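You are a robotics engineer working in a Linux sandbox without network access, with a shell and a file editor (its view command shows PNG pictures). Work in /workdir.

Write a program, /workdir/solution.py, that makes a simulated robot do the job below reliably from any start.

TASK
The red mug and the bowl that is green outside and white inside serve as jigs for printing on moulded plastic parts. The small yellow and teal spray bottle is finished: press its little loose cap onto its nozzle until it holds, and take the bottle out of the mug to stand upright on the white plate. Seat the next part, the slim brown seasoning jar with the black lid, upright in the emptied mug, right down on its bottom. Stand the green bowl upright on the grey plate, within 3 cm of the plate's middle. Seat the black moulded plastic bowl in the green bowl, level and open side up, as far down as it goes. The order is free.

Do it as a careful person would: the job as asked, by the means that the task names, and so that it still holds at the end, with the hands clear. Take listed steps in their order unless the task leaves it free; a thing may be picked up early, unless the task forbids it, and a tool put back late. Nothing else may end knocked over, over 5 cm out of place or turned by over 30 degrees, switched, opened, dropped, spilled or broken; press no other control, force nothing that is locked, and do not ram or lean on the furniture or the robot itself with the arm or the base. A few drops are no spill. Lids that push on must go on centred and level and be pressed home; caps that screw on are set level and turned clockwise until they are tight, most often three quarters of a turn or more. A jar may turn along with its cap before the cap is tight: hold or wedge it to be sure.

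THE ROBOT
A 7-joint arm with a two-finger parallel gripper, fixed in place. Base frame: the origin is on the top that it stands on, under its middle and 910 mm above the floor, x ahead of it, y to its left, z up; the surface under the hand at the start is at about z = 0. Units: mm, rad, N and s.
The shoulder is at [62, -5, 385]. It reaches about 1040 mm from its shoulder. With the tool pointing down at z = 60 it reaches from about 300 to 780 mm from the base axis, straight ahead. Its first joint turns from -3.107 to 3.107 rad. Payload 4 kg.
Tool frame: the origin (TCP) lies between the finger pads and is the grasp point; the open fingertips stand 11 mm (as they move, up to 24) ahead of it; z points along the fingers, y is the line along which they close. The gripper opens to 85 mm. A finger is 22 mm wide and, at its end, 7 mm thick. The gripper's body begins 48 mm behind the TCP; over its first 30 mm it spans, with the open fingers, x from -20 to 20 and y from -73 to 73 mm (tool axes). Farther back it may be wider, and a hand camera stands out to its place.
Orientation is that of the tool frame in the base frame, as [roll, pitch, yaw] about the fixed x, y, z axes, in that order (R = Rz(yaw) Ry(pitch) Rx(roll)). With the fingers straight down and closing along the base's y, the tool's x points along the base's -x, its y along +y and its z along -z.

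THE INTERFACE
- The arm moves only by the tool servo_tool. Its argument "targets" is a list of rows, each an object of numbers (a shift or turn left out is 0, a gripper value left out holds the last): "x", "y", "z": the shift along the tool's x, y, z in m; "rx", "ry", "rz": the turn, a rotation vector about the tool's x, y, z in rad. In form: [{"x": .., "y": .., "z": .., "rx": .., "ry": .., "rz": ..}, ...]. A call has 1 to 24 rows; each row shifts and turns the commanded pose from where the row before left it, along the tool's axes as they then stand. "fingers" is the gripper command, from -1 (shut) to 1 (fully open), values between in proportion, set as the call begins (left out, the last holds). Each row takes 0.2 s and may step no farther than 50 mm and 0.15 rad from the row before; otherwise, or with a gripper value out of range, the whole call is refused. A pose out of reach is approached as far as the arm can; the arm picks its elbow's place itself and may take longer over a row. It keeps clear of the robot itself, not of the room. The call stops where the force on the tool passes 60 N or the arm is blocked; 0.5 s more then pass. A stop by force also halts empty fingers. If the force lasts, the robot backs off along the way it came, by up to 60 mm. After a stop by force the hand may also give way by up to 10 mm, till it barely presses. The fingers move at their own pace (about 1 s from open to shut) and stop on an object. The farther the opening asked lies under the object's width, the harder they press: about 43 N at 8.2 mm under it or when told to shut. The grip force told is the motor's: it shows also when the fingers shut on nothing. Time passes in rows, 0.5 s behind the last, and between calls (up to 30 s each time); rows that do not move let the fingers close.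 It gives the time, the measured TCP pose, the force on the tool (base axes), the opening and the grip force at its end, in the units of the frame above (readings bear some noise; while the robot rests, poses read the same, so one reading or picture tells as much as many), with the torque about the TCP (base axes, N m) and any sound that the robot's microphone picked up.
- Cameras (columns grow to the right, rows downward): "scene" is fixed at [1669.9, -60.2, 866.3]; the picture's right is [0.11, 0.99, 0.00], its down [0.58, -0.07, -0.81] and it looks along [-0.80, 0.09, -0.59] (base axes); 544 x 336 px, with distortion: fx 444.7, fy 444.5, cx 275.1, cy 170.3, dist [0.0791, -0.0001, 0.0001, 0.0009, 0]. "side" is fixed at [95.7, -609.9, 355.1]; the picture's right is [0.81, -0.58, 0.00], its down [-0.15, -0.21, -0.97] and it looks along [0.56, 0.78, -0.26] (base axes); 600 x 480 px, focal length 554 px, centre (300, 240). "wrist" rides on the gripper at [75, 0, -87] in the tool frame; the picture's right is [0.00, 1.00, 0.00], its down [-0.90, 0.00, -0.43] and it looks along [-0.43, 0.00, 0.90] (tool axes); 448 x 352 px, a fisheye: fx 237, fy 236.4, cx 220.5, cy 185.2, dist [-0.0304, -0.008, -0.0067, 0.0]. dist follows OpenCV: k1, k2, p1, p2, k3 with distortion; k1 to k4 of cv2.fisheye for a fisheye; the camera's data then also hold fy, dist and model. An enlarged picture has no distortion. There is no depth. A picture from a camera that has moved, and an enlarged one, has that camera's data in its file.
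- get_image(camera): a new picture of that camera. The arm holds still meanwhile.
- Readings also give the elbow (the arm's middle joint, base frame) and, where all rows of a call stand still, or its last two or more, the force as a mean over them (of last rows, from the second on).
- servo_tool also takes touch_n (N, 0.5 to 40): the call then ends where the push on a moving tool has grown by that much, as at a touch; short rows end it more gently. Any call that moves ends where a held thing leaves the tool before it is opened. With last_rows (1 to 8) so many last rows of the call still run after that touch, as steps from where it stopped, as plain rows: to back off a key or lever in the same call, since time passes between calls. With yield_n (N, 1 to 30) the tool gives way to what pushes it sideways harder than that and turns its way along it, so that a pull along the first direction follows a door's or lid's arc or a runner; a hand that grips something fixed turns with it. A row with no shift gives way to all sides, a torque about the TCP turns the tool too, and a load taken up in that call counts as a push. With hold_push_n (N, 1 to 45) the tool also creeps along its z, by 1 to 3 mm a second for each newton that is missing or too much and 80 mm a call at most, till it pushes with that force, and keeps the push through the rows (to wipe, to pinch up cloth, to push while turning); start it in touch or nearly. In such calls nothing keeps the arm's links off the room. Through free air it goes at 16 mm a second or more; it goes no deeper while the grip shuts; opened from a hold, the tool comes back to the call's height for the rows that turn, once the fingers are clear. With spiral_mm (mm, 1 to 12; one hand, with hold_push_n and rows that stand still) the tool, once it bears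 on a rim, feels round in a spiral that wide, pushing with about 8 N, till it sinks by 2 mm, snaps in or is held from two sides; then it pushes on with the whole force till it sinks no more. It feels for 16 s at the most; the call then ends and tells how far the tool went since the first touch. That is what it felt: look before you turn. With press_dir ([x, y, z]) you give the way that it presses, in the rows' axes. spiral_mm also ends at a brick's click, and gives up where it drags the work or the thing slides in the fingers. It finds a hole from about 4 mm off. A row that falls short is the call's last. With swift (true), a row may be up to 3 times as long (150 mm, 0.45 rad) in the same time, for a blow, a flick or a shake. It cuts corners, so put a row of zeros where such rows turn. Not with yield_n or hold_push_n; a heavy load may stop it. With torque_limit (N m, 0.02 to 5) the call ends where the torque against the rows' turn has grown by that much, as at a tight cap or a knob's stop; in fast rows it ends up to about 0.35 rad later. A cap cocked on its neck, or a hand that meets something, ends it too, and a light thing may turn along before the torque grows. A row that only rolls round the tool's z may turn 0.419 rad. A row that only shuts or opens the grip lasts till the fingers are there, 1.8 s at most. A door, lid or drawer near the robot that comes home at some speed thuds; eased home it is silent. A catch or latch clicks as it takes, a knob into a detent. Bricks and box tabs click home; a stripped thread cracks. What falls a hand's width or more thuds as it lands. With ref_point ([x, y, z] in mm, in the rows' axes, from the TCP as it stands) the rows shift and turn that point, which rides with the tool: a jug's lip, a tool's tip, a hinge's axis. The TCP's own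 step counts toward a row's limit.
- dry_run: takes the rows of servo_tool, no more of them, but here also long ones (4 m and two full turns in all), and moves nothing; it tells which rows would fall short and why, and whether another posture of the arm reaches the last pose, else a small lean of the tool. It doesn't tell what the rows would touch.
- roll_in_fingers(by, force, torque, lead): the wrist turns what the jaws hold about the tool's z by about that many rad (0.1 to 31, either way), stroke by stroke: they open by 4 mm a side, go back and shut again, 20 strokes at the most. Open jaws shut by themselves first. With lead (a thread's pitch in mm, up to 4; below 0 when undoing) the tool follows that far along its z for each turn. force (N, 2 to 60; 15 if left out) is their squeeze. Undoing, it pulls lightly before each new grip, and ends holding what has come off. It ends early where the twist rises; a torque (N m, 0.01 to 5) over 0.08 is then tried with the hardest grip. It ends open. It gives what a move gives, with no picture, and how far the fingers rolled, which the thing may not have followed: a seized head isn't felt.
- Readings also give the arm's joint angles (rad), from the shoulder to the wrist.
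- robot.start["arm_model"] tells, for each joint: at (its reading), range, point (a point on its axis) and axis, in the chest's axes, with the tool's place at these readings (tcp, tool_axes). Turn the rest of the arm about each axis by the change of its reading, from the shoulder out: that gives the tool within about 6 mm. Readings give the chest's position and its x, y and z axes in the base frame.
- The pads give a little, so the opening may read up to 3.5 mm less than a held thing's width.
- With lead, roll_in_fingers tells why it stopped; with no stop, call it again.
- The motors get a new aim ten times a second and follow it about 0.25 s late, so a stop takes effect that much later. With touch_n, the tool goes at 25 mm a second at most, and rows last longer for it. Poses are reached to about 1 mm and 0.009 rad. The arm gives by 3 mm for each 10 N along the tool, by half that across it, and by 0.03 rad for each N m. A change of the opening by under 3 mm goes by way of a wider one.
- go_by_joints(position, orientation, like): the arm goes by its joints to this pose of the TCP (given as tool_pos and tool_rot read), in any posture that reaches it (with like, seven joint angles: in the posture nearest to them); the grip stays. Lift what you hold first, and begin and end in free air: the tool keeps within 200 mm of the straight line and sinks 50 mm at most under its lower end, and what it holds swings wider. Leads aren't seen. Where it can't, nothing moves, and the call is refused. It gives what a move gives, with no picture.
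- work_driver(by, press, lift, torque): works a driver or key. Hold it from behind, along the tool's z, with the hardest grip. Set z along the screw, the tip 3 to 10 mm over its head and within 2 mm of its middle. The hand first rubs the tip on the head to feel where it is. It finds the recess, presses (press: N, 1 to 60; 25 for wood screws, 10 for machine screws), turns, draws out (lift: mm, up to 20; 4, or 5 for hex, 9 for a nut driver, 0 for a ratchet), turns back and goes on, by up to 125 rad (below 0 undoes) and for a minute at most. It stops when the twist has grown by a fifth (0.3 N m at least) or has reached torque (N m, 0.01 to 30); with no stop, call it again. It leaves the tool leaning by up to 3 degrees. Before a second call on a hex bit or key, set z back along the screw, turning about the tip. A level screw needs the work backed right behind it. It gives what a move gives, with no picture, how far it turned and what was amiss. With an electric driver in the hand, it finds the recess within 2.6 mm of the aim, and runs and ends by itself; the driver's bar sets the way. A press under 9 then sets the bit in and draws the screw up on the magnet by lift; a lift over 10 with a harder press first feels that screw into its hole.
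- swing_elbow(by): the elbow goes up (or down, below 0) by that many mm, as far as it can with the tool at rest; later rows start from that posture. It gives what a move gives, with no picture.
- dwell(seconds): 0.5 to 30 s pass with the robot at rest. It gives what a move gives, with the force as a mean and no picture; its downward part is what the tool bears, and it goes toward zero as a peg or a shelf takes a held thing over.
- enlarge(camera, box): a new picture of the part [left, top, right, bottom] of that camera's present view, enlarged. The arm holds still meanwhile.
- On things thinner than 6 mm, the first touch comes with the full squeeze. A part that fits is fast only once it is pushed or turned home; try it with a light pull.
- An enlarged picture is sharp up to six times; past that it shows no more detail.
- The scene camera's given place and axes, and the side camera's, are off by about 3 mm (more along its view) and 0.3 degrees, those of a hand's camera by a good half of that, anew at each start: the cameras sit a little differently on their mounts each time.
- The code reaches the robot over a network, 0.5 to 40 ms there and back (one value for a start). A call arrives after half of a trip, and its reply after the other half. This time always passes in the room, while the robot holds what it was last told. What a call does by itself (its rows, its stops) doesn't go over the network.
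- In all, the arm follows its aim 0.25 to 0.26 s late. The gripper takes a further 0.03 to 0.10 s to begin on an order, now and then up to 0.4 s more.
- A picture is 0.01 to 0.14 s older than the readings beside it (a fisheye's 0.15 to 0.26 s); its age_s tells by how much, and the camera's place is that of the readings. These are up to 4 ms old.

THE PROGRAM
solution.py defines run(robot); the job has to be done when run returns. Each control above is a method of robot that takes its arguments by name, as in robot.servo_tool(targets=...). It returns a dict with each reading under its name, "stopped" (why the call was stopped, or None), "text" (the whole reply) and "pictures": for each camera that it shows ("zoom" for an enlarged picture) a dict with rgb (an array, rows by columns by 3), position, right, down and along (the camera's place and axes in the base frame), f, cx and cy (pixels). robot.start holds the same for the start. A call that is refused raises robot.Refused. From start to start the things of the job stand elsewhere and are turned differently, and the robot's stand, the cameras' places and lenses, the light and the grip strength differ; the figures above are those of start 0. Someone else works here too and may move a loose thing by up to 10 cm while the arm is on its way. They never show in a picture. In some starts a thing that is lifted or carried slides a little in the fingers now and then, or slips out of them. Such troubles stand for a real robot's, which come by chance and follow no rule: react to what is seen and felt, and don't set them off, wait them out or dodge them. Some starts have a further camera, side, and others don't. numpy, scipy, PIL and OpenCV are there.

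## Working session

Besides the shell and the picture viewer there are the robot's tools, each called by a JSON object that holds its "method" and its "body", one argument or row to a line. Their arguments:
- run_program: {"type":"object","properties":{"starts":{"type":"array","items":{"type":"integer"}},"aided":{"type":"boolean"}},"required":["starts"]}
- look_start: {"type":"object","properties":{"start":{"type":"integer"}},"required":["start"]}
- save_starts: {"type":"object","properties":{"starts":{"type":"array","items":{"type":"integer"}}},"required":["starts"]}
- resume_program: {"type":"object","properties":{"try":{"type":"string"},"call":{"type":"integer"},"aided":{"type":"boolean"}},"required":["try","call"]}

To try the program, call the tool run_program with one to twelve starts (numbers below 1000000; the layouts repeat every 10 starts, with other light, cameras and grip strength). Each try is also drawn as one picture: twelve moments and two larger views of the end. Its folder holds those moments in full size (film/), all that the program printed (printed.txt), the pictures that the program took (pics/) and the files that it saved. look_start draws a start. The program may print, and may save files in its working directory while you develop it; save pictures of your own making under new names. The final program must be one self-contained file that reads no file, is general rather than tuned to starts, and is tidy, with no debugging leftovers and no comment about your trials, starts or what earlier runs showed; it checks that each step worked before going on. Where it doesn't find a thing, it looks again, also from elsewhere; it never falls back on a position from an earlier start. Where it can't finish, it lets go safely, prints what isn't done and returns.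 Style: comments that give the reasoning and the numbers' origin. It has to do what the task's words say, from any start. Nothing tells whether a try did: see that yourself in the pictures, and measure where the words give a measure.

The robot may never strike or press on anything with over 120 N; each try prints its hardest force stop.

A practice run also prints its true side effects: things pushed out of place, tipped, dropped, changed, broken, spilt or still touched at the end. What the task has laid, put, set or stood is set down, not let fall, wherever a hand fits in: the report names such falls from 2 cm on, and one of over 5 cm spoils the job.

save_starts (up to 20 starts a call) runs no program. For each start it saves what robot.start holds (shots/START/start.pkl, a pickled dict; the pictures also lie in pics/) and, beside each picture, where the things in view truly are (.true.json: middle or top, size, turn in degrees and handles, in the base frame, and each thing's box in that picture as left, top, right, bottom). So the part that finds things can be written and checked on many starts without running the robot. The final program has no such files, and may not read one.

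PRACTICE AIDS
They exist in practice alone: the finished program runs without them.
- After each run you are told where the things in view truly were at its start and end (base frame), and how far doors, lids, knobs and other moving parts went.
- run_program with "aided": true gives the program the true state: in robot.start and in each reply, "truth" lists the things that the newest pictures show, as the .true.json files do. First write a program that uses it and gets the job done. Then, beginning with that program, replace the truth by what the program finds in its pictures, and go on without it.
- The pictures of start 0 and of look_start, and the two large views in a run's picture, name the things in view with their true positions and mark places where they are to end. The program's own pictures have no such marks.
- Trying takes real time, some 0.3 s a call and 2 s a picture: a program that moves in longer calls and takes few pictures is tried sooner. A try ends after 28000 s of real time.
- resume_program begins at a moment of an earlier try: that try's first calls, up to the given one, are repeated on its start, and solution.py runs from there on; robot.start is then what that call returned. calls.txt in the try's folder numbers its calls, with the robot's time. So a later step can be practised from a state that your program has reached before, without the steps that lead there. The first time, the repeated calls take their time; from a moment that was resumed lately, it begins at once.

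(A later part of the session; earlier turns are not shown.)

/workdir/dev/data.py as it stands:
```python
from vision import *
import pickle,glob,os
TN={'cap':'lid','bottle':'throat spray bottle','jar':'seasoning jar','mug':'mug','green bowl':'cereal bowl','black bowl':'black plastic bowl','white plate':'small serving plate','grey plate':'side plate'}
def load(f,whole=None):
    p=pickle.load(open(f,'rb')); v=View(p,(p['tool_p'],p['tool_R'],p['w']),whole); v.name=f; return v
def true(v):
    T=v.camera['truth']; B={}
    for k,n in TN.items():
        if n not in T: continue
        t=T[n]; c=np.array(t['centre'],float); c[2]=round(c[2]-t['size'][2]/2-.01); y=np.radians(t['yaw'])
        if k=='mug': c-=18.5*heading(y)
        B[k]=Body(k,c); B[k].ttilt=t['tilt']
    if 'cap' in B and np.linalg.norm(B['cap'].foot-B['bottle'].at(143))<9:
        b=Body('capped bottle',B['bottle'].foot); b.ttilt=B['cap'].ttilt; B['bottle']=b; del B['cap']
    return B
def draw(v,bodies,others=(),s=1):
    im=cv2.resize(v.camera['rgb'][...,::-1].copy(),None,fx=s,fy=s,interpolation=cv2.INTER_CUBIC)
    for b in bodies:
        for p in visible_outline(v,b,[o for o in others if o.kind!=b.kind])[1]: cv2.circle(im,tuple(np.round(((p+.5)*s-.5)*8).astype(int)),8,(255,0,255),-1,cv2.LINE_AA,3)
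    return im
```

```bash
cd /workdir; sed -n 421,900p dev/job.py; cat dev/debug.py; cat dev/lg.sh
```

```text
        options = []
        for angle in np.radians(np.arange(0, 360, 10)):
            out = heading(angle)
            cost = awkwardness(*grip.pose(body, out, side, pitch), grip.opening, obstacles, swing)
            options.append((cost + (0 if shunned is None else 60 * abs(out @ shunned)), angle))
        return min(options)

    def plan_grip(self, body, goal, shunned):
        """The grip that is easiest both where the body stands and at its goal."""
        options = []
        for side in (-1, 1) if GRIPS[body.kind].radius else (1,):
            for pitch in (0., .2, -.2, .4, -.4, .6, -.6):
                (here, angle), (there, _) = self.best_grip(body, side, pitch, shunned), self.best_grip(goal, side, pitch)
                options.append((here + there + 40 * abs(pitch) + 1000 * (max(here, there) > 100), angle, side, pitch))
        cost, angle, side, pitch = min(options)
        if cost > 1000:
            raise Trouble("the hand cannot get at the %s" % body.kind)
        return heading(angle), side, pitch

    def approach(self, kind, style):
        """Brings the open fingers round the thing, with a look from high up, from close by and at
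        the end. Gives False, with the hand clear, if the thing has been moved meanwhile."""
        arm, grip = self.arm, GRIPS[kind]
        place, axes = grip.pose(self.things[kind], *style)
        hover = place - STAND_OFF * axes[:, 2]
        self.travel(np.append(hover[:2], max(hover[2], CRUISE)), axes)
        arm.fingers(grip.opening)
        views = arm.look()
        self.notice_changes(views, kind)
        if not self.still_at(kind, views, 20):
            return False
        arm.move(grip.pose(self.things[kind], *style)[0] - STAND_OFF * axes[:, 2], axes)
        if not self.still_at(kind, arm.look(self.things[kind]), 10):
            return False
        place, axes = grip.pose(self.things[kind], *style)
        arm.move(place - STAND_OFF * axes[:, 2], axes, within=1.5)
        if not arm.stroke(place, axes, 5., touch=6):
            body = self.measure(self.things[kind], arm.look())
            if body.score > STILL_THERE and apart(body, self.things[kind]) < 6:
                arm.move(place, axes, within=1.2)
                return True
        arm.move(place - STAND_OFF * axes[:, 2], axes)
        return False

    def pick(self, kind, holder):
        """Grips the thing in a way that also suits setting it into the holder."""
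        arm, grip = self.arm, GRIPS[kind]
        shunned = None
        for _ in range(5):
            style = self.plan_grip(self.things[kind], self.seat(kind, holder), shunned)
            if not self.approach(kind, style):
                continue
            arm.fingers(0)
            if grip.widths[0] <= arm.opening <= grip.widths[1]:
                self.origin = self.things.pop(kind)
                self.hold(self.origin)
                self.swing = -style[1] * np.pi / 2 if grip.radius else 0.
                return
            shunned = style[0]
            self.let_go(grip)
        raise Trouble("no sound grip on the %s" % kind)

    def let_go(self, grip):
        """Opens in two stages, so that the thing is free before the fingers go fast, and backs off."""
        arm = self.arm
        self.held = None
        arm.fingers(min(arm.opening + 8, grip.opening))
        arm.fingers(grip.opening)
        arm.move(arm.place - STAND_OFF * arm.axes[:, 2])

    # -- Setting down --

    def upright_at(self, foot, axes):
        """The tool's pose, near these axes, that stands the held thing upright with its foot there."""
        axis = axes @ self.held.axis
        hinge = np.cross(axis, UP)
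        axes = turn(hinge * angle_between(axis, UP) / (np.linalg.norm(hinge) + 1e-12)) @ axes
        return foot - axes @ self.held.foot, axes

    def plan_setting(self, goal):
        """The easiest turn of the hand, about the vertical, for standing the held thing at its goal."""
        obstacles, opening = self.obstacles(goal), GRIPS[goal.kind].opening
        poses = [self.upright_at(goal.foot, turn(angle * UP) @ self.arm.axes)
                 for angle in np.radians(np.arange(0, 360, 10))]
        costs = [awkwardness(place, axes, opening, obstacles, self.swing) for place, axes in poses]
        if min(costs) > 100:
            raise Trouble("no room for the hand where the %s is to go" % goal.kind)
        return poses[int(np.argmin(costs))][1]

    def bring_over(self, holder, gap):
        """Brings the held thing upright over its holder, that gap above its top. Both are measured
        there, last thing, since one may have slid and the other may have been moved."""
        arm, kind = self.arm, self.held.kind
        lift = SHAPES[holder].height + gap
        # A wide thing hides its holder, which is therefore measured from one side first.
        aside = min(2.4 * self.held.shape.radius, 130.) if self.held.shape.radius > 25 else 0.
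        for _ in range(4):
            axes = self.plan_setting(self.seat(kind, holder))
            if aside:
                place, axes = self.upright_at(self.things[holder].foot + (lift + 20) * UP, axes)
                spots = [place - back * heading(bearing_of(axes[:, 0])) for back in np.linspace(aside, 0, 6)]
                spots = [np.append(spot[:2], max(spot[2], self.clear_height(spot, axes))) for spot in spots]
                self.travel(next((spot for spot in spots if spare_reach(spot, axes) > 5), spots[-1]), axes)
                views = arm.look(self.things[holder])
                self.measure_held(views)
                self.notice_changes(views, holder)
                if not self.still_at(holder, views, 20):
                    continue
            self.travel(*self.upright_at(self.things[holder].foot + lift * UP, axes))
            views = arm.look(self.things[holder], self.carried())
            self.measure_held(views)
            if aside:
                # What little shows of the holder now only confirms the better measurement.
                body = self.measure(self.things[holder], views)
                if body.score > STILL_THERE and apart(body, self.things[holder]) < 7:
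                    return
            elif self.still_at(holder, views, 8):
                return
        raise Trouble("the %s does not stay in one place" % holder)

    def set_down(self, foot, entry):
        """Lowers the held thing from entry mm above its place until it stands, and lets go there.
        Gives False, with the thing lifted again, if it came to rest too high."""
        arm, kind = self.arm, self.held.kind
        arm.move(*self.upright_at(foot + entry * UP, arm.axes), within=1.)
        # A slide may have put the height in doubt by 10 mm; the last of the way is felt slowly.
        if not arm.lower(entry - 12, 4, 5.) and not arm.lower(28, 4, 1.5):
            raise Trouble("the %s meets no ground" % kind)
        body = self.carried()
        if body.foot[2] > foot[2] + 13:
            arm.move(arm.place + (entry + foot[2] - body.foot[2]) * UP)
            return False
        self.things[kind] = self.rested(body)
        self.let_go(GRIPS[kind])
        return True

    def inspect(self, kind):
        """Measures a thing that has been let go, and makes sure that the bottle still has its cap."""
        views = self.arm.look(self.things[kind])
        if self.still_at(kind, views, STRAYED) and kind == "capped bottle":
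            bare = fit(views, Body("bottle", self.things[kind].foot), self.others(kind), FLAT)
            if bare.score > self.things[kind].score + .1:
                self.name_bottle("bottle")
                raise Trouble("the cap is off the bottle")

    def name_bottle(self, kind):
        self.things[kind] = Body(kind, self.things.pop(self.bottle).foot)
        self.bottle = kind

    # -- The steps --

    def transfer(self, kind, holder):
        """Takes a thing and seats it in the middle of its holder."""
        self.pick(kind, holder)
        for _ in range(3):
            self.bring_over(holder, 18.)
            if self.set_down(self.seat(kind, holder).foot, SHAPES[holder].height + 12 - SEATS[kind][holder]):
                return self.inspect(kind)
        raise Trouble("the %s does not go down into the %s" % (kind, holder))

    def over_nozzle(self):
        """Whether the held cap is well down over the nozzle, of whose 9 mm it slides over 7 freely."""
        cap, bottle = self.carried(), self.things["bottle"]
        return apart(cap, bottle) < 6 and cap.foot[2] < bottle.at(bottle.shape.height)[2] - 3.5

    def feel_onto_nozzle(self):
        """Lowers the held cap over the nozzle, where it has about 1 mm of play. If its edge lands on
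        the nozzle, the places a millimetre round are tried, first along the camera's doubtful depth."""
        arm = self.arm
        tip, bearing = self.things["bottle"].at(SHAPES["bottle"].height), bearing_of(arm.axes[:, 0])
        for offset in [np.zeros(3)] + [1.2 * heading(bearing + angle) for angle in np.radians([0, 180, 60, 240, 120, 300])]:
            arm.move(*self.upright_at(tip + offset + 5 * UP, arm.axes), within=.5)
            arm.lower(20, 3, 1.)
            if self.over_nozzle():
                return True
            arm.move(arm.place + 5 * UP)
        return False

    def cap_bottle(self):
        """Presses the cap onto the nozzle, and tries it with a light pull."""
        arm = self.arm
        unloaded = arm.borne()
        self.pick("cap", "bottle")
        if not self.over_nozzle():
            self.true_up_camera()
        # The snap takes about 10 N.
        for push in (20, 28, 36):
            if not self.over_nozzle():
                # From 35 mm above, the camera sees the whole nozzle past the cap.
                self.bring_over("bottle", 35.)
                if not self.feel_onto_nozzle():
                    continue
            arm.lower(20, push, 1.)
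            # A cap that holds takes the bottle (2 N) up with it.
            arm.move(arm.place + 7 * UP)
            if arm.borne() - unloaded > 1.:
                arm.lower(16, 4, 1.)
                self.let_go(GRIPS["cap"])
                self.name_bottle("capped bottle")
                return self.inspect(self.bottle)
            arm.move(arm.place + 10 * UP)
        raise Trouble("the cap does not hold on the nozzle")

    # -- The whole --

    def kinds(self):
        """All things, each holder before what may stand in it."""
        loose = ["white plate", "grey plate", "green bowl", "black bowl", "mug", self.bottle, "jar"]
        return loose + ["cap"] * (self.bottle == "bottle")

    def open_steps(self):
        """What still has to go where, going by the latest measurements. The jar comes last because
        the bowls pass over the mug."""
        steps = [("cap", "bottle")] * (self.bottle == "bottle")
        for kind, holder in ((self.bottle, "white plate"), ("green bowl", "grey plate"),
                             ("black bowl", "green bowl"), ("jar", "mug")):
            body, base = self.things.get(kind), self.things.get(holder)
            if not (body and base and apart(body, base) < LEEWAY[holder] and body.tilt < LEVEL):
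                steps.append((kind, holder))
        return steps

    def ready(self, kind, holder):
        """Both things have been found, and no third one is in either."""
        if kind not in self.things or holder not in self.things or self.bottle not in self.things:
            return False
        return not any(self.holder_of(other) in (self.things[kind], self.things[holder])
                       for other in self.things.values() if other.kind not in (kind, "cap"))

    def put_back(self):
        """Sets the held thing down where it came from or, failing that, on whatever it meets there."""
        arm, goal = self.arm, self.origin
        holder = self.holder_of(goal)
        entry = 30. + (holder.shape.height if holder else 0.)
        self.travel(*self.upright_at(goal.foot + entry * UP, self.plan_setting(goal)))
        self.measure_held(arm.look(self.carried()))
        if not self.set_down(goal.foot, entry):
            arm.lower(entry, 4)
            self.let_go(GRIPS[goal.kind])

    def recover(self):
        """Empties the hand, takes it clear and looks at everything anew."""
        arm = self.arm
        try:
            if self.held and arm.loaded:
                self.put_back()
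        except self.troubles as trouble:
            print("While putting back:", trouble)
            if arm.loaded:
                arm.lower(self.carried().foot[2] + 20, 4, 3.)
        if self.held:
            self.let_go(GRIPS[self.held.kind])
        elif arm.place[2] < CRUISE:
            arm.move(arm.place - min(STAND_OFF, CRUISE - arm.place[2]) * arm.axes[:, 2])
        self.survey(self.kinds())

    def run(self):
        """Works off the open steps, each in five tries at most, till a last survey finds none left."""
        tries, surveyed, troubled = Counter(), False, False
        self.arm.unfold()
        for _ in range(60):
            steps = [step for step in self.open_steps() if tries[step] < 5 and self.ready(*step)]
            try:
                if troubled:
                    self.recover()
                    surveyed, troubled = True, False
                elif steps:
                    surveyed = False
                    tries[steps[0]] += 1
                    self.cap_bottle() if steps[0][0] == "cap" else self.transfer(*steps[0])
                elif not surveyed:
                    self.survey(self.kinds())
                    surveyed = True
                else:
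                    break
            except self.troubles as trouble:
                print("Trouble:", trouble)
                troubled = True
        for kind, holder in self.open_steps():
            print("Not done: the %s is not seated on the %s." % (kind, holder))


def run(robot):
    Job(robot).run()


# ---- development harness (not part of the final program) ----
import builtins, pickle, time, traceback, functools
np.set_printoptions(precision=1, suppress=True, linewidth=220)
_TN = {'cap': 'lid', 'bottle': 'throat spray bottle', 'capped bottle': 'throat spray bottle', 'jar': 'seasoning jar', 'mug': 'mug', 'green bowl': 'cereal bowl', 'black bowl': 'black plastic bowl', 'white plate': 'small serving plate', 'grey plate': 'side plate'}
_T = {}; _D = [0]; _N = [0]; _J = [None]; _REC = []
def _log(*x):
    with open(globals().get('_LOG', 'log.txt'), 'a') as f: builtins.print('%3d ' % _N[0] + '  ' * _D[0] + ' '.join(str(i) for i in x), file=f)
def _true(kind):
    t = _T.get(_TN[kind])
    if not t: return None
    c = np.array(t['centre'], float); y = np.radians(t['yaw'])
    if kind == 'mug': c -= 18.5 * heading(y)
    return c, t['size'][2] / 2, t['tilt']
def _desc(b):
    if not isinstance(b, Body): return repr(np.round(b, 2) if isinstance(b, (float, np.ndarray)) else b)
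    s = '<%s %s tilt %.1f sc %.2f' % (b.kind, b.foot, np.degrees(b.tilt), b.score); t = _true(b.kind)
    if t: s += ' ERR %s ttilt %s' % (b.at(t[1]) - t[0], t[2])
    return s + '>'
class _Robot:
    def __init__(s, r): s.r = r; s.start = r.start; s.Refused = r.Refused; s.take('start', {}, r.start)
    def take(s, name, kw, rep):
        _REC.append((name, kw, {k: ({c: {a: b for a, b in p.items() if a != 'rgb'} for c, p in v.items()} if k == 'pictures' else v) for k, v in rep.items()}))
        t = rep.get('truth')
        if t is not None:
            for x in (t.get('things', t) if isinstance(t, dict) else t):
                if x['name'] == 'lid' and x['centre'][1] > 480: continue
                o = _T.get(x['name']); j = _J[0]; h = j and j.held and _TN[j.held.kind]
                if o and x['name'] in _TN.values() and x['name'] != h and 'flip' not in x['name'] and not (x['name'] == 'lid' and h == _TN['bottle']) and np.linalg.norm(np.subtract(o['centre'], x['centre'])) > 3.5:
                    _log('!!! MOVED', x['name'], o['centre'], x['centre'], x.get('tilt'))
                _T[x['name']] = x
                if h == x['name'] and 'tool_pos' in rep:
                    ih = (np.array(x['centre']) - rep['tool_pos']) @ Rotation.from_euler('xyz', rep['tool_rot']).as_matrix(); old = _T.get('ih')
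                    if old and old[0] is j.origin and np.linalg.norm(old[1] - ih) > 3.4: _log('!!! SLID', h, old[1], '->', ih, 'tilt', x['tilt'], 'at', x['centre'])
                    _T['ih'] = (j.origin, ih)
    def __getattr__(s, name):
        def call(**kw):
            rep = getattr(s.r, name)(**kw); _N[0] += 1; s.take(name, kw, rep)
            if name == 'servo_tool' or name == 'dwell' and kw['seconds'] > .6:
                heard = [l for l in rep['text'].split('\n') if l.startswith('heard')]
                _log('.', name[:5], len(kw.get('targets', [])), {k: round(v, 2) for k, v in kw.items() if k != 'targets'} or '', np.array(rep['tool_pos']), 'F', rep['ft_force'], 'T', rep['torque'], 'w', rep['gripper_width'], (rep['stopped'] or '')[:60], heard or '')
            return rep
        return call
def _wrap(cls, name, after=None):
    fn = getattr(cls, name)
    @functools.wraps(fn)
    def w(self, *a, **k):
        args = [_desc(x) for x in a if not (isinstance(x, list) and x and isinstance(x[0], View)) and not (isinstance(x, np.ndarray) and x.ndim == 2) and not isinstance(x, (Grip, tuple))]
        if after is None: _log(name, *args)
        _D[0] += 1
        try: r = fn(self, *a, **k)
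        except Exception as e:
            _D[0] -= 1; _log(name, 'RAISES', repr(e)); raise
        _D[0] -= 1
        if after is not None: _log(name, *args, '->', after(self, r, *a))
        elif r is not None: _log(name, '->', _desc(r))
        return r
    setattr(cls, name, w)
for _n in ('survey', 'approach', 'pick', 'bring_over', 'set_down', 'transfer', 'feel_onto_nozzle', 'cap_bottle', 'recover', 'put_back', 'inspect'):
    if hasattr(Job, _n): _wrap(Job, _n)
for _n in ('recognise', 'search', 'measure'):
    if hasattr(Job, _n): _wrap(Job, _n, lambda s, r, *a: _desc(r))
_wrap(Job, 'measure_held', lambda s, r, *a: '%s inhand %s axis %s' % (_desc(s.carried()), s.held.foot, np.degrees(s.held.axis[:2])))
_wrap(Job, 'true_up_camera', lambda s, r, *a: '%s mount %s inhand %s' % (_desc(s.carried()), s.arm.mount_error, s.held.foot))
_wrap(Job, 'plan_grip', lambda s, r, *a: str(r))
def print(*x): _log('PRINT', *x); builtins.print(*x)
def run(robot):
    _T.clear(); _REC.clear(); _N[0] = 0; _D[0] = 0; t = time.process_time()
    job = _J[0] = Job(_Robot(robot))
    try: job.run()
    except Exception: _log(traceback.format_exc()); builtins.print('EXC', traceback.format_exc()[-300:])
    _log('END cpu %.0f' % (time.process_time() - t), [(k, _true(k)) for k in _TN if _true(k)])
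    if '_LOG' not in globals(): pickle.dump(_REC, open('rec.pkl', 'wb'))
#!/bin/sh
# lg.sh RUN FROM TO : compact log
awk -v a=$2 -v b=$3 '$1>=a && $1<=b' /workdir/runs/*$1/log.txt | grep -v "  measure <" | sed 's/stopped in row/ROW/; s/: the force on the tool changed by as much *a* */ touch/; s/np.float64//g; s/  */ /g; s/ T \[[^]]*\]//' | cut -c1-${4:-170}
```

```bash
cd /workdir; dev/lg.sh 011_start60 0 62 190
```

```text
 1 survey ['white plate', 'grey plate', 'green bowl', 'black bowl', 'mug', 'bottle', 'jar', 'cap']
 2 . servo 5 [700.3 99.3 299. ] F [-0.4, -0.4, -1.2] w 85.1 
 5 . servo 6 [520. 80.6 330.8] F [0.0, -0.1, -0.7] w 85.1 
 7 search 'white plate' (460.0) -> <white plate [463.8 -69.3 0. ] tilt 0.0 sc 0.97 ERR [-0.2 4.7 -0.5] ttilt 0>
 7 search 'grey plate' (460.0) -> <grey plate [839.7 -36.6 0. ] tilt 0.0 sc 0.95 ERR [-0.3 3.4 0. ] ttilt 0>
 7 search 'green bowl' (460.0) -> <green bowl [850. 152.5 0. ] tilt 0.0 sc 0.93 ERR [0. 2.5 0. ] ttilt 0>
 7 search 'black bowl' (460.0) -> <black bowl [712.5 260.3 0. ] tilt 0.0 sc 0.88 ERR [ 0.5 3.3 -0.5] ttilt 0>
 7 search 'mug' (460.0) -> <mug [679.6 -66.3 0. ] tilt 0.0 sc 0.75 ERR [-0.4 3.2 -0.5] ttilt 0>
 7 search 'bottle' (460.0) -> <bottle [678.5 -66.6 7. ] tilt 0.0 sc 0.74 ERR [-1.5 3.4 0. ] ttilt 0>
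 7 search 'jar' (460.0) -> <jar [582.1 91.9 0. ] tilt 0.0 sc 0.64 ERR [0.1 3.9 0. ] ttilt 0>
 7 search 'cap' (460.0) -> <cap [670.1 53.7 0. ] tilt 0.0 sc 0.89 ERR [0.1 3.7 0. ] ttilt 0>
 7 cap_bottle
 8 . dwell 0 {'seconds': 1.0} [520.2 80.7 329.5] F [-0.4, 0.3, -0.3] w 85.1 
 8 pick 'cap' 'bottle'
 8 plan_grip <cap [670.1 53.7 0. ] tilt 0.0 sc 0.89 ERR [0.1 3.7 0. ] ttilt 0> <cap [678.5 -66.6 150. ] tilt 0.0 sc 0.00 ERR [ 8.5 -116.6 150. ] ttilt 0> None -> (array([0.9, 0.3, 0. ]), 1, 
 8 approach 'cap'
 9 . servo 17 [670.1 54.4 214.6] F [-0.9, -0.4, -0.4] w 85.1 
 10 . servo 1 {'fingers': 0.18} [670.3 53.7 215.3] F [0.2, -0.3, 0.8] w 50.7 
 12 recognise 'white plate' -> <white plate [460.9 -74.2 0. ] tilt 0.0 sc 0.98 ERR [-3.1 -0.2 -0.5] ttilt 0>
 12 recognise 'green bowl' -> <green bowl [847.5 148. 0. ] tilt 0.0 sc 0.95 ERR [-2.5 -2. 0. ] ttilt 0>
 12 search 'jar' array([580.3, 87. , 0. ]) (125.0) -> <jar [580.3 87. 0. ] tilt 0.0 sc 0.64 ERR [-1.7 -1. 0. ] ttilt 0>
 12 recognise 'jar' -> <jar [580.3 87. 0. ] tilt 0.0 sc 0.64 ERR [-1.7 -1. 0. ] ttilt 0>
 12 recognise 'cap' -> <cap [667.2 49.4 0. ] tilt 0.0 sc 0.91 ERR [-2.8 -0.6 0. ] ttilt 0>
 13 . servo 4 [667.5 49.8 93.1] F [0.1, -0.2, 0.7] w 50.7 
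 16 recognise 'cap' -> <cap [667.9 49. 0. ] tilt 0.0 sc 0.87 ERR [-2.1 -1. 0. ] ttilt 0>
 17 . servo 1 [667.5 48.9 92.9] F [0.5, 0.3, -0.7] w 50.7 
 18 . servo 12 {'touch_n': 6} [668.3 49.2 32.9] F [0.1, 0.1, 0.0] w 50.7 
 21 . servo 1 [668. 48.8 33.1] F [-0.2, -0.5, 0.1] w 50.7 
 21 approach -> True
 22 . servo 1 {'fingers': -1.0} [668. 48.8 33. ] F [-0.1, -0.6, 0.4] w 23.9 
 25 true_up_camera -> <cap [665.5 48.4 0. ] tilt 0.0 sc 0.00 ERR [-2.5 -0.6 0. ] ttilt 0> mount [ 0.6 0. -0.8] inhand [ 0.4 -2.4 33. ]
 25 bring_over 'bottle' (35.0)
 26 . servo 6 [666.9 48.7 214. ] F [-0.4, 0.2, -0.5] w 23.9 
 27 . servo 24 [674.5 -23.1 221.3] F [-0.1, 0.6, -0.6] w 23.9 
 28 . servo 15 [677.8 -68.6 224.8] F [0.1, 0.5, -0.2] w 23.9 
 31 measure_held -> <cap [679.3 -65.9 192.3] tilt 0.1 sc 0.00 ERR [ 0.3 3.1 -0.7] ttilt 0> inhand [ 0.7 -2.7 33. ] axis [ 0.2 -0.2]
 31 recognise 'bottle' -> <bottle [680.2 -67.3 7. ] tilt 0.0 sc 0.82 ERR [0.2 2.7 0. ] ttilt 0>
 31 feel_onto_nozzle
 32 . servo 1 [678.9 -70.5 197. ] F [-0.5, 0.3, -0.3] w 23.9 
 33 . servo 1 [678.9 -70.2 196.9] F [0.8, 0.1, -0.5] w 23.9 
 34 . servo 21 {'touch_n': 3} [679.8 -69.4 182.9] F [1.0, -0.1, 1.0] w 23.9 ROW 17 touch
 34 feel_onto_nozzle -> True
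 35 . servo 21 {'touch_n': 20} [680.2 -69.7 181.8] F [-0.1, -0.5, 0.7] w 23.9 ROW 17 touch['heard: snap']
 36 !!! MOVED throat spray bottle [680.0, -70.0, 83.0] [678.0, -70.0, 88.0] 1
 36 . servo 1 [678.5 -69.8 186.9] F [0.3, -0.4, -2.2] w 23.9 
 37 . dwell 0 {'seconds': 1.0} [678.8 -69.8 187.1] F [0.6, 0.5, -1.6] w 23.9 
 38 !!! MOVED throat spray bottle [679.0, -70.0, 89.0] [679.0, -70.0, 83.0] 1
 38 . servo 17 {'touch_n': 4} [679.4 -69.5 181.9] F [-0.8, -0.2, 0.3] w 23.9 ROW 12 touch
 39 . servo 1 {'fingers': -0.25} [679.4 -69.4 181.8] F [-0.3, 0.0, -0.2] w 32.0 
 40 . servo 1 {'fingers': 0.18} [679.4 -69.4 181.8] F [-0.2, 0.9, 0.5] w 49.9 
 41 . servo 2 [678.2 -69.2 242.1] F [0.4, -0.5, -1.1] w 49.9 
 41 inspect 'capped bottle'
 44 recognise 'capped bottle' -> <capped bottle [678.6 -66.6 7. ] tilt 0.0 sc 0.88 ERR [0.6 3.4 0. ] ttilt 0>
 44 transfer 'capped bottle' 'white plate'
 44 pick 'capped bottle' 'white plate'
 44 plan_grip <capped bottle [678.6 -66.6 7. ] tilt 0.0 sc 0.88 ERR [0.6 3.4 0. ] ttilt 0> <capped bottle [463.8 -69.3 6. ] tilt 0.0 sc 0.00 ERR [-214.2 0.7 -1. ] ttilt 0> None -> (array([-0
 44 approach 'capped bottle'
 45 . servo 1 [679.2 -66.3 220.3] F [-1.0, -0.8, 0.2] w 49.9 
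 46 . servo 1 {'fingers': 0.36} [678.1 -67. 220.4] F [-0.5, -0.4, -0.5] w 58.2 
 48 recognise 'black bowl' -> <black bowl [714.5 259.9 0. ] tilt 0.0 sc 0.78 ERR [ 2.5 2.9 -0.5] ttilt 0>
 48 recognise 'mug' -> <mug [680.4 -67.1 0. ] tilt 0.0 sc 0.89 ERR [ 0.4 2.4 -0.5] ttilt 0>
 48 recognise 'capped bottle' -> <capped bottle [678.8 -66.7 7. ] tilt 0.0 sc 0.83 ERR [0.8 3.3 0. ] ttilt 0>
 49 . servo 1 [678.9 -66.3 220.2] F [0.5, 0.0, -1.0] w 58.2 
 52 recognise 'capped bottle' -> <capped bottle [678.1 -66.9 7. ] tilt 0.0 sc 0.86 ERR [0.1 3.1 0. ] ttilt 0>
 53 . servo 1 [678. -67.1 220.1] F [0.5, 0.1, 0.0] w 58.2 
 54 . servo 13 {'touch_n': 6} [678.9 -67.3 159.5] F [-0.7, 0.2, 0.0] w 58.2 
 57 . servo 1 [678.1 -67.2 160.2] F [-0.3, 0.9, 0.5] w 58.2 
 57 approach -> True
 58 . servo 1 {'fingers': -1.0} [678.4 -67.4 160.7] F [-0.7, -0.8, 0.6] w 30.3 
 58 bring_over 'white plate' (18.0)
 59 . servo 4 [678.5 -65.8 272.6] F [0.7, -0.5, -1.6] w 30.0 
 60 . servo 7 [464.6 -71.5 274.3] F [-0.1, 0.1, -1.7] w 30.0 
 61 . servo 3 [464. -68.8 196.4] F [-0.3, 0.2, -2.9] w 30.0 
```

```bash
cd /workdir; cat dev/rec.py; cat dev/a1.py; cat dev/t3.py; cat dev/t4.py; cat dev/t5.py; ls runs | tail -30
```

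```text
from prog import *
import pickle,glob,os,sys
from mont import mont
np.set_printoptions(precision=1,suppress=True,linewidth=200)
TN={'cap':'lid','bottle':'throat spray bottle','capped bottle':'throat spray bottle','jar':'seasoning jar','mug':'mug','green bowl':'cereal bowl','black bowl':'black plastic bowl','white plate':'small serving plate','grey plate':'side plate'}
class Rec:
    def __init__(s,d):
        s.d=d if '/' in d else glob.glob('/workdir/runs/*'+d)[-1]; s.r=pickle.load(open(s.d+'/rec.pkl','rb'))
    def hand(s,n):
        while 'tool_pos' not in s.r[n][2]: n-=1
        r=s.r[n][2]; return np.array(r['tool_pos']),Rotation.from_euler('xyz',r['tool_rot']).as_matrix(),r['gripper_width']
    def pic(s,n):
        (c,p),=s.r[n][2]['pictures'].items(); p=dict(p); p['rgb']=cv2.imread(sorted(f for f in glob.glob(s.d+'/pics/*.png') if '/000_' not in f)[s.pics().index(n)])[...,::-1].copy(); return p
    def view(s,n):
        return View(s.pic(n),s.hand(n),s.view(n-1) if s.r[n][0]=='enlarge' else None)
    def pics(s): return [n for n,r in enumerate(s.r) if r[0] in('get_image','enlarge')]
    def truth(s,n):
        T={}
        for r in s.r[:n+1]:
            t=r[2].get('truth') or []
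            for x in (t.get('things',t) if isinstance(t,dict) else t):
                if not(x['name']=='lid' and x['centre'][1]>480): T[x['name']]=x
        return T
    def true(s,n,k):
        t=s.truth(n)[TN[k]]; c=np.array(t['centre'],float)-UP*t['size'][2]/2
        if k=='mug': c-=18.5*heading(np.radians(t['yaw']))
        b=Body(k,c); b.ttilt=t['tilt']; return b
def draw(v,bodies,others=(),s=2,gamma=.7,crop=True):
    im=cv2.resize((255*(v.camera['rgb'][...,::-1]/255)**gamma).astype(np.uint8),None,fx=s,fy=s,interpolation=cv2.INTER_CUBIC); P=[]
    for b,c in zip(bodies,[(255,0,255),(0,255,0),(0,128,255),(255,128,0)]*3):
        for p in visible_outline(v,b,[o for o in others if o.kind!=b.kind])[1]:
            cv2.circle(im,tuple(np.round(((p+.5)*s-.5)*8).astype(int)),10,c,-1,cv2.LINE_AA,3); P.append(p*s)
    if crop and P:
        x0,y0=np.maximum(np.min(P,0).astype(int)-50,0); x1,y1=np.max(P,0).astype(int)+50; im=im[y0:y1,x0:x1]
    return im
from rec import *
import re
np.set_printoptions(precision=1,suppress=True,linewidth=200,sign=' ')
num=lambda s:np.array([float(x) for x in s.split()])
for d in sorted(glob.glob('/workdir/runs/%s*'%sys.argv[1])):
    R=Rec(d); print(d[-7:],[R.r[n][2]['mean force'][2] for n in range(1,len(R.r)) if R.r[n][0]=='dwell' and n<90 and (R.r[n][1]['seconds']>.6 or n<12)])
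    for l in open(d+'/log.txt'):
        m=re.search(r'measure_held -> <cap .* inhand \[(.*?)\]',l)
        if m: ih=num(m[1])
        m=re.search(r"recognise 'bottle' -> <bottle \[(.*?)\]",l)
        if m: b=num(m[1])
        if "'touch_n': 3}" in l:
            n=int(l.split()[0]); p0,a0,_=R.hand(n-1); p1,a1,_=R.hand(n); c0=p0+a0@ih-b; c1=p1+a1@ih-b
            print('   ',n,'before',c0[:2],'after',c1[:2],'z %.1f'%c1[2],'drift',(c1-c0)[:2],'OK' if c1[2]<149 else '')
from data import *
import sys
np.set_printoptions(precision=1,suppress=True,linewidth=200)
cases=[('cap_near','cap'),('cap_z','cap'),('nozzle_z','bottle'),('capped','capped bottle'),('bottle_z','capped bottle'),('jar_far','jar'),('jar_near','jar'),('jar_z','jar'),('17_mug','mug'),('18_mug','mug'),('11_white','white plate'),('green_far','green bowl'),('green_z','green bowl'),('green_near','green bowl'),('23_grey','grey plate'),('green_set','green bowl'),('green_set_z','green bowl'),('black_far','black bowl'),('black_z','black bowl'),('black_near','black bowl'),('28_green','green bowl')]
for name,kind in cases:
    E=[];Sc=[]
    for d in sorted(glob.glob('../runs/007*')):
        fs=glob.glob(d+'/*%s.pkl'%name)
        if not fs: continue
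        f=sorted(fs)[-1]
        v=load(f,load(d+'/02_survey.pkl')); B=true(v)
        b=[o for o in B.values() if o.kind==kind]
        if not b: continue
        b=b[0]; oth=[o for o in B.values() if o is not b]
        r=fit([v],b.moved((2,-2,0)),oth,FLAT,reach=6)
        E.append(((r.foot-b.foot)@v.hand[1])[:2]); Sc.append(r.score)
    E=np.array(E); print('%-12s'%name,'x',E[:,0],'y',E[:,1],'mean',E.mean(0),'score %.2f %.2f'%(min(Sc),np.median(Sc)))
from prog import *
import json,glob,time
from data import TN
np.set_printoptions(precision=2,suppress=True)
class R: Refused=KeyError; start=dict(tool_pos=[0,0,0],tool_rot=[0,0,0],gripper_width=85)
for s in range(10):
    T={}
    for f in glob.glob('../shots/%d/pics/*.true.json'%s):
        j=json.load(open(f)); j=j.get('things',j) if isinstance(j,dict) else j
        for t in j:
            if not(t['name']=='lid' and t['centre'][1]>480): T[t['name']]=t
    J=Job(R)
    for k,n in TN.items():
        if n in T: J.things[k]=Body(k,T[n]['centre'][:2]+[7*(k=='bottle')])
    J.things['mug']=Body('mug',J.things['bottle'].foot*[1,1,0]); J.things['cap']=Body('cap',J.things['mug'].foot+[-10,120,0])
    out=[]; t=time.time()
    for k,h in (('cap','bottle'),('bottle','white plate'),('green bowl','grey plate'),('black bowl','green bowl'),('jar','mug')):
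        b=J.things[k]; g=J.seat(k,h); o,side,p=J.plan_grip(b,g,None); c1,a1=J.best_grip(b,side,p); c2,a2=J.best_grip(g,side,p)
        out.append('%s s%d p%.1f %d/%d c%.0f/%.0f'%(k[:5],side,p,np.degrees(a1),np.degrees(a2),c1,c2)); J.things[k]=g
        if k=='cap': del J.things[k]
    print(s,' | '.join(out),'%.1fs'%(time.time()-t))
from data import *
from prog import GRIPS
from v3 import cview,runs
import sys
np.set_printoptions(precision=1,suppress=True,linewidth=200)
rng=np.random.default_rng(0)
def mh(views,known,place,axes):
    x,y,z=axes.T; g=GRIPS[known.kind]; pads=place+g.ahead*z
    fits=[fit(views,known.moved(s),[],[4*x,y,4*z],[.02*x,.06*y,.02*z],pads) for s in (0*x,7*x,-7*x,7*z,-7*z)]
    return max(fits,key=lambda b:b.score-.004*np.linalg.norm(b.at(g.height)-known.at(g.height)))
for nm,k in (('05_cap_held','cap'),('06_nozzle','cap'),('10_bottle_held','capped bottle'),('12_white','capped bottle'),('16_jar_held','jar'),('17_mug','jar'),('18_mug','jar'),('22_green_held','green bowl'),('23_grey','green bowl'),('27_black_held','black bowl'),('28_green','black bowl')):
    E=[];T=[];S=[]
    for si,d in enumerate(runs):
        f=d+'/%s.pkl'%nm
        if not os.path.exists(f): continue
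        v=cview(si,f); t=v.camera['truth'][TN[k.replace('capped ','')]]; h=t['size'][2]/2; c=np.array(t['centre'],float)
        vs=[v]
        if os.path.exists(f[:-4]+'_z.pkl') and k=='cap': vs.append(cview(si,f[:-4]+'_z.pkl'))
        for rep in range(3):
            a=rng.uniform(0,7); s=(rep>0)*8*(np.cos(a)*v.hand[1][:,0]+np.sin(a)*v.hand[1][:,2])
            b=mh(vs,Body(k,c-h*UP+s),v.hand[0],v.hand[1]); E.append((b.at(h)-c)@v.hand[1]); T.append(np.degrees(b.tilt)-t['tilt']); S.append(b.score)
    E=np.array(E); print('%-15s'%nm,'mean',E.mean(0),'sd',E.std(0),'max',abs(E).max(0),'tilt %.1f..%.1f'%(min(T),max(T)),'score %.2f %.2f'%(min(S),np.median(S)))
008_start24
009_start1041
009_start31
009_start32
009_start33
009_start34
009_start35
009_start36
009_start37
009_start38
009_start39
009_start40
009_start5042
010_start50
010_start51
010_start52
010_start53
010_start56
010_start58
011_start60
011_start61
011_start62
011_start63
011_start64
011_start65
011_start66
011_start67
011_start68
011_start69
012_start63
```

```bash
cd /workdir; cp dev/job.py dev/job_v2.py; dev/lg.sh 011_start69 95 135 170 | grep -v "search\|'white\|'mug'\|'jar'\|'capped" | head -50; python3 - <<'E'
import sys; sys.path.insert(0,'dev')
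E
cd dev; python3 a1.py 011 | cut -c1-130 | head -70
```

```text
 95 . servo 1 [814.7 182.6 121.9] F [-0.6, -0.7, -1.6] w 35.6 
 95 approach -> False
 95 plan_grip <green bowl [907.2 200.5 0. ] tilt 0.0 sc 0.79 ERR [40.2 -0.5 0. ] ttilt 0> <green bowl [893.2 12.2 6. ] tilt 0.0 sc 0.00 ERR [ 26.2 -188.8 6. ] ttilt 0> No
 95 approach 'green bowl'
 96 . servo 3 [816. 182.2 216.4] F [-0.3, 0.1, 0.6] w 35.6 
 97 . servo 2 [821.2 167.3 214.9] F [0.0, -0.2, 0.5] w 35.6 
 98 . servo 1 {'fingers': -0.15} [821.3 167.4 214.9] F [1.1, 0.0, -1.0] w 35.9 
100 recognise 'grey plate' -> <grey plate [892.4 8.9 0. ] tilt 0.0 sc 0.93 ERR [ 2.4 -1.1 0. ] ttilt 0>
100 recognise 'green bowl' -> <green bowl [868.9 200.5 0. ] tilt 0.0 sc 0.87 ERR [ 1.9 -0.5 0. ] ttilt 0>
100 approach -> False
100 plan_grip <green bowl [868.9 200.5 0. ] tilt 0.0 sc 0.87 ERR [ 1.9 -0.5 0. ] ttilt 0> <green bowl [893.2 12.2 6. ] tilt 0.0 sc 0.00 ERR [ 26.2 -188.8 6. ] ttilt 0> No
100 approach 'green bowl'
101 . servo 2 [782.6 168.2 215.8] F [0.3, -0.1, 0.6] w 35.7 
102 . servo 1 {'fingers': -0.15} [782.9 168.1 215.3] F [0.8, -0.1, 0.3] w 35.7 
104 recognise 'green bowl' -> <green bowl [869.8 201.1 0. ] tilt 0.0 sc 0.87 ERR [2.8 0.1 0. ] ttilt 0>
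105 . servo 3 [784.7 167.8 123.1] F [0.3, -0.1, 0.3] w 35.7 
108 recognise 'green bowl' -> <green bowl [870.5 200.5 0. ] tilt 0.0 sc 0.82 ERR [ 3.5 -0.5 0. ] ttilt 0>
109 . servo 1 [783.9 167.6 122.8] F [0.1, -0.7, 0.2] w 35.7 
110 . servo 13 {'touch_n': 6} [803.9 164.5 66.6] F [-0.1, 0.2, 0.0] w 35.7 
113 . servo 1 [803.5 164.3 66.4] F [-0.4, -0.6, 0.4] w 35.7 
113 approach -> True
114 . servo 1 {'fingers': -1.0} [803.4 165.2 66.7] F [-0.5, 1.6, 0.5] w 10.8 
114 bring_over 'grey plate' (18.0)
115 . servo 4 [804.6 165. 197.5] F [-0.4, 0.1, -3.5] w 10.8 
116 . servo 5 [742.7 18.3 195.9] F [0.7, 0.3, -4.0] w 10.8 
118 measure_held -> <green bowl [783.9 79.3 131.2] tilt 2.5 sc 0.00 ERR [1.3 0.7 5.1] ttilt 3> inhand [-12.2 -53.4 81.3] axis [ 10.8 -17.6]
118 recognise 'grey plate' -> <grey plate [894.8 9.4 0. ] tilt 0.0 sc 0.90 ERR [ 4.8 -0.6 0. ] ttilt 0>
119 . servo 4 [854.1 -54.2 197. ] F [0.7, 0.4, -3.3] w 10.8 
120 . servo 3 [849.5 -54.5 91. ] F [0.7, -0.1, -5.0] w 10.8 
122 measure_held -> <green bowl [893. 8.9 37.9] tilt 0.1 sc 0.00 ERR [ 1.1 -0.1 4.9] ttilt 0> inhand [-12.6 -53.4 81. ] axis [ 10.8 -17.6]
122 set_down array([894.8, 9.4, 6. ]) (26.3)
123 . servo 1 [854.4 -55.1 94.9] F [0.7, -0.3, -3.1] w 10.8 
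124 . servo 1 [854.2 -54.6 93.6] F [0.5, -0.4, -3.5] w 10.8 
125 . servo 3 {'touch_n': 4} [853.8 -54.3 78.9] F [-0.3, 0.4, -3.5] w 10.8 
126 . servo 19 {'touch_n': 4} [853.9 -54.6 72.6] F [-0.1, 0.2, -1.3] w 10.8 ROW 8 touch
127 . servo 1 {'fingers': -0.56} [854. -54.2 72.6] F [0.0, 0.1, 0.2] w 18.5 
128 . servo 1 {'fingers': -0.15} [854. -54.3 72.6] F [0.0, -0.6, -0.4] w 36.4 
129 . servo 2 [833.9 -64.1 128.4] F [-0.6, 0.1, -0.8] w 36.4 
129 set_down -> True
129 inspect 'green bowl'
132 recognise 'green bowl' -> <green bowl [898.6 11. 6. ] tilt 0.0 sc 0.82 ERR [3.6 2. 0. ] ttilt 0>
132 transfer 'black bowl' 'green bowl'
132 pick 'black bowl' 'green bowl'
132 plan_grip <black bowl [720.8 258.2 0. ] tilt 0.0 sc 0.94 ERR [ 1.8 5.2 -0.5] ttilt 0> <black bowl [898.6 11. 34.5] tilt 0.0 sc 0.00 ERR [ 179.6 -242. 34. ] ttilt 0> N
132 approach 'black bowl'
133 . servo 3 [834.6 -63.1 215.3] F [0.1, 0.3, 0.2] w 36.4 
134 . servo 24 [708.5 128.2 216.2] F [-1.6, -0.3, -0.3] w 36.4 
135 . servo 16 [624.3 256.7 216.2] F [0.0, -0.7, 0.5] w 36.4 
start60 [-0.02, 0.06, -0.07, -0.18, -2.12]
    34 before [ 0.2 -0.4] after [ 1.   0.4] z 142.9 drift [ 0.8  0.8] OK
start61 [0.14, 0.18, -0.03, -0.08, -1.94]
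    35 before [-0.3 -0.2] after [ 0.5 -0.4] z 144.8 drift [ 0.8 -0.2] OK
start62 [-0.11, -0.08, -0.43, 0.14, 16.19, 20.4]
    36 before [-0.1  0.4] after [ 0.6  0.8] z 152.0 drift [ 0.7  0.4] 
    43 before [ 1.1 -0.5] after [ 1.8 -0.5] z 152.0 drift [ 0.7  0. ] 
    46 before [-1.1 -0.3] after [-1.6  0.5] z 151.9 drift [-0.5  0.8] 
    50 before [ 1.   1.1] after [ 1.4  1. ] z 152.1 drift [ 0.4 -0.1] 
    57 before [-1.1 -1.4] after [-0.1 -1.3] z 152.0 drift [ 1.   0.1] 
    60 before [-1.2  1.2] after [-0.9  1.1] z 151.8 drift [ 0.3 -0.1] 
    67 before [ 0.6 -1.6] after [ 0.8 -0.3] z 152.1 drift [ 0.2  1.3] 
    77 before [ 0.1 -0.2] after [ 0.6 -0.1] z 144.7 drift [ 0.5  0.1] OK
start63 [0.0, -0.35, 0.05, 0.0, -2.04]
    36 before [ 0.1  0.3] after [-0.3  0. ] z 143.6 drift [-0.3 -0.3] OK
start64 [0.11, 0.05, 0.01, -0.04]
    36 before [-0.5  0. ] after [ 0.6 -1.1] z 152.1 drift [ 1.1 -1.1] 
    43 before [ 1.2  0. ] after [ 0.9  0.8] z 152.2 drift [-0.3  0.8] 
    50 before [-1.2 -1. ] after [-2.3  0.4] z 151.8 drift [-1.1  1.4] 
    53 before [ 0.9  0.9] after [ 2.9  1.3] z 152.0 drift [ 2.1  0.4] 
    60 before [-0.9 -0.3] after [ 0.1 -0.6] z 152.0 drift [ 1.  -0.3] 
    67 before [-0.2  0.6] after [-0.3  1. ] z 151.9 drift [-0.2  0.4] 
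    72 before [ 0.8 -0.8] after [ 0.6 -1.1] z 152.0 drift [-0.2 -0.3] 
    80 before [ 0.3  0.1] after [-0.7 -0.3] z 151.9 drift [-1.  -0.4] 
    87 before [ 0.9  0.8] after [-0.3  1.3] z 152.0 drift [-1.2  0.5] 
    94 before [-1.5 -0.1] after [-0.9  1. ] z 151.8 drift [ 0.6  1.1] 
    98 before [ 0.9  1. ] after [ 2.  1.] z 152.1 drift [ 1.  0.] 
    105 before [-0.8 -0.5] after [-1.1 -1. ] z 152.0 drift [-0.3 -0.5] 
    112 before [-0.6  0.7] after [-0.1  1.6] z 152.0 drift [ 0.5  0.9] 
    119 before [ 1.4 -0.1] after [ 1.9 -1.2] z 151.8 drift [ 0.5 -1.1] 
    131 before [ 0.9 -0.8] after [ 0.6 -1.8] z 151.9 drift [-0.3 -1. ] 
    134 before [ 0.9 -0.2] after [ 0.7 -0.3] z 142.4 drift [-0.2 -0.1] OK
start65 [0.05, -0.25, 0.05, 0.12, -2.17]
    32 before [-0.3 -0.3] after [-0.2 -0.4] z 144.5 drift [ 0.1 -0.1] OK
start66 [0.08, -0.21, 0.25, 0.09, -2.0]
    36 before [-1.3  0.6] after [-0.  -0.1] z 151.9 drift [ 1.3 -0.7] 
    40 before [ 0.9  0. ] after [ 1.9  0.2] z 144.7 drift [ 1.   0.2] OK
start67 [-0.22, -0.18, 0.05, 0.14, -1.73]
    36 before [ 0.7  0.3] after [ 0.2  1.2] z 152.1 drift [-0.5  0.9] 
    43 before [ 1.   0.6] after [ 0.6  0.3] z 144.6 drift [-0.4 -0.3] OK
start68 [0.28, 0.05, 0.09, -0.25, -1.89]
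    36 before [-0.7 -0.6] after [-0.7 -0.5] z 149.8 drift [-0.   0.1] 
    40 before [ 1.5 -0.3] after [ 2.1  0.2] z 149.4 drift [ 0.6  0.4] 
    47 before [-0.6  0.1] after [-0.7  0.1] z 149.4 drift [-0.1  0. ] 
    54 before [ 0.5  0.7] after [ 0.6  1.3] z 149.5 drift [ 0.1  0.6] 
    58 before [-0.6 -1.1] after [ 0.2 -1.8] z 149.4 drift [ 0.8 -0.7] 
    62 before [-0.4  0.5] after [-0.8  0.7] z 149.3 drift [-0.4  0.2] 
    69 before [ 0.3 -0.9] after [ 0.9  0.1] z 142.0 drift [ 0.6  1. ] OK
start69 [0.3, 0.02, 0.11, -0.04, -1.88]
    36 before [-0.5  0.4] after [-0.8  0.1] z 155.0 drift [-0.3 -0.3] 
    43 before [ 0.4 -0.1] after [ 1.4 -0.1] z 147.5 drift [ 1.  0.] OK
```

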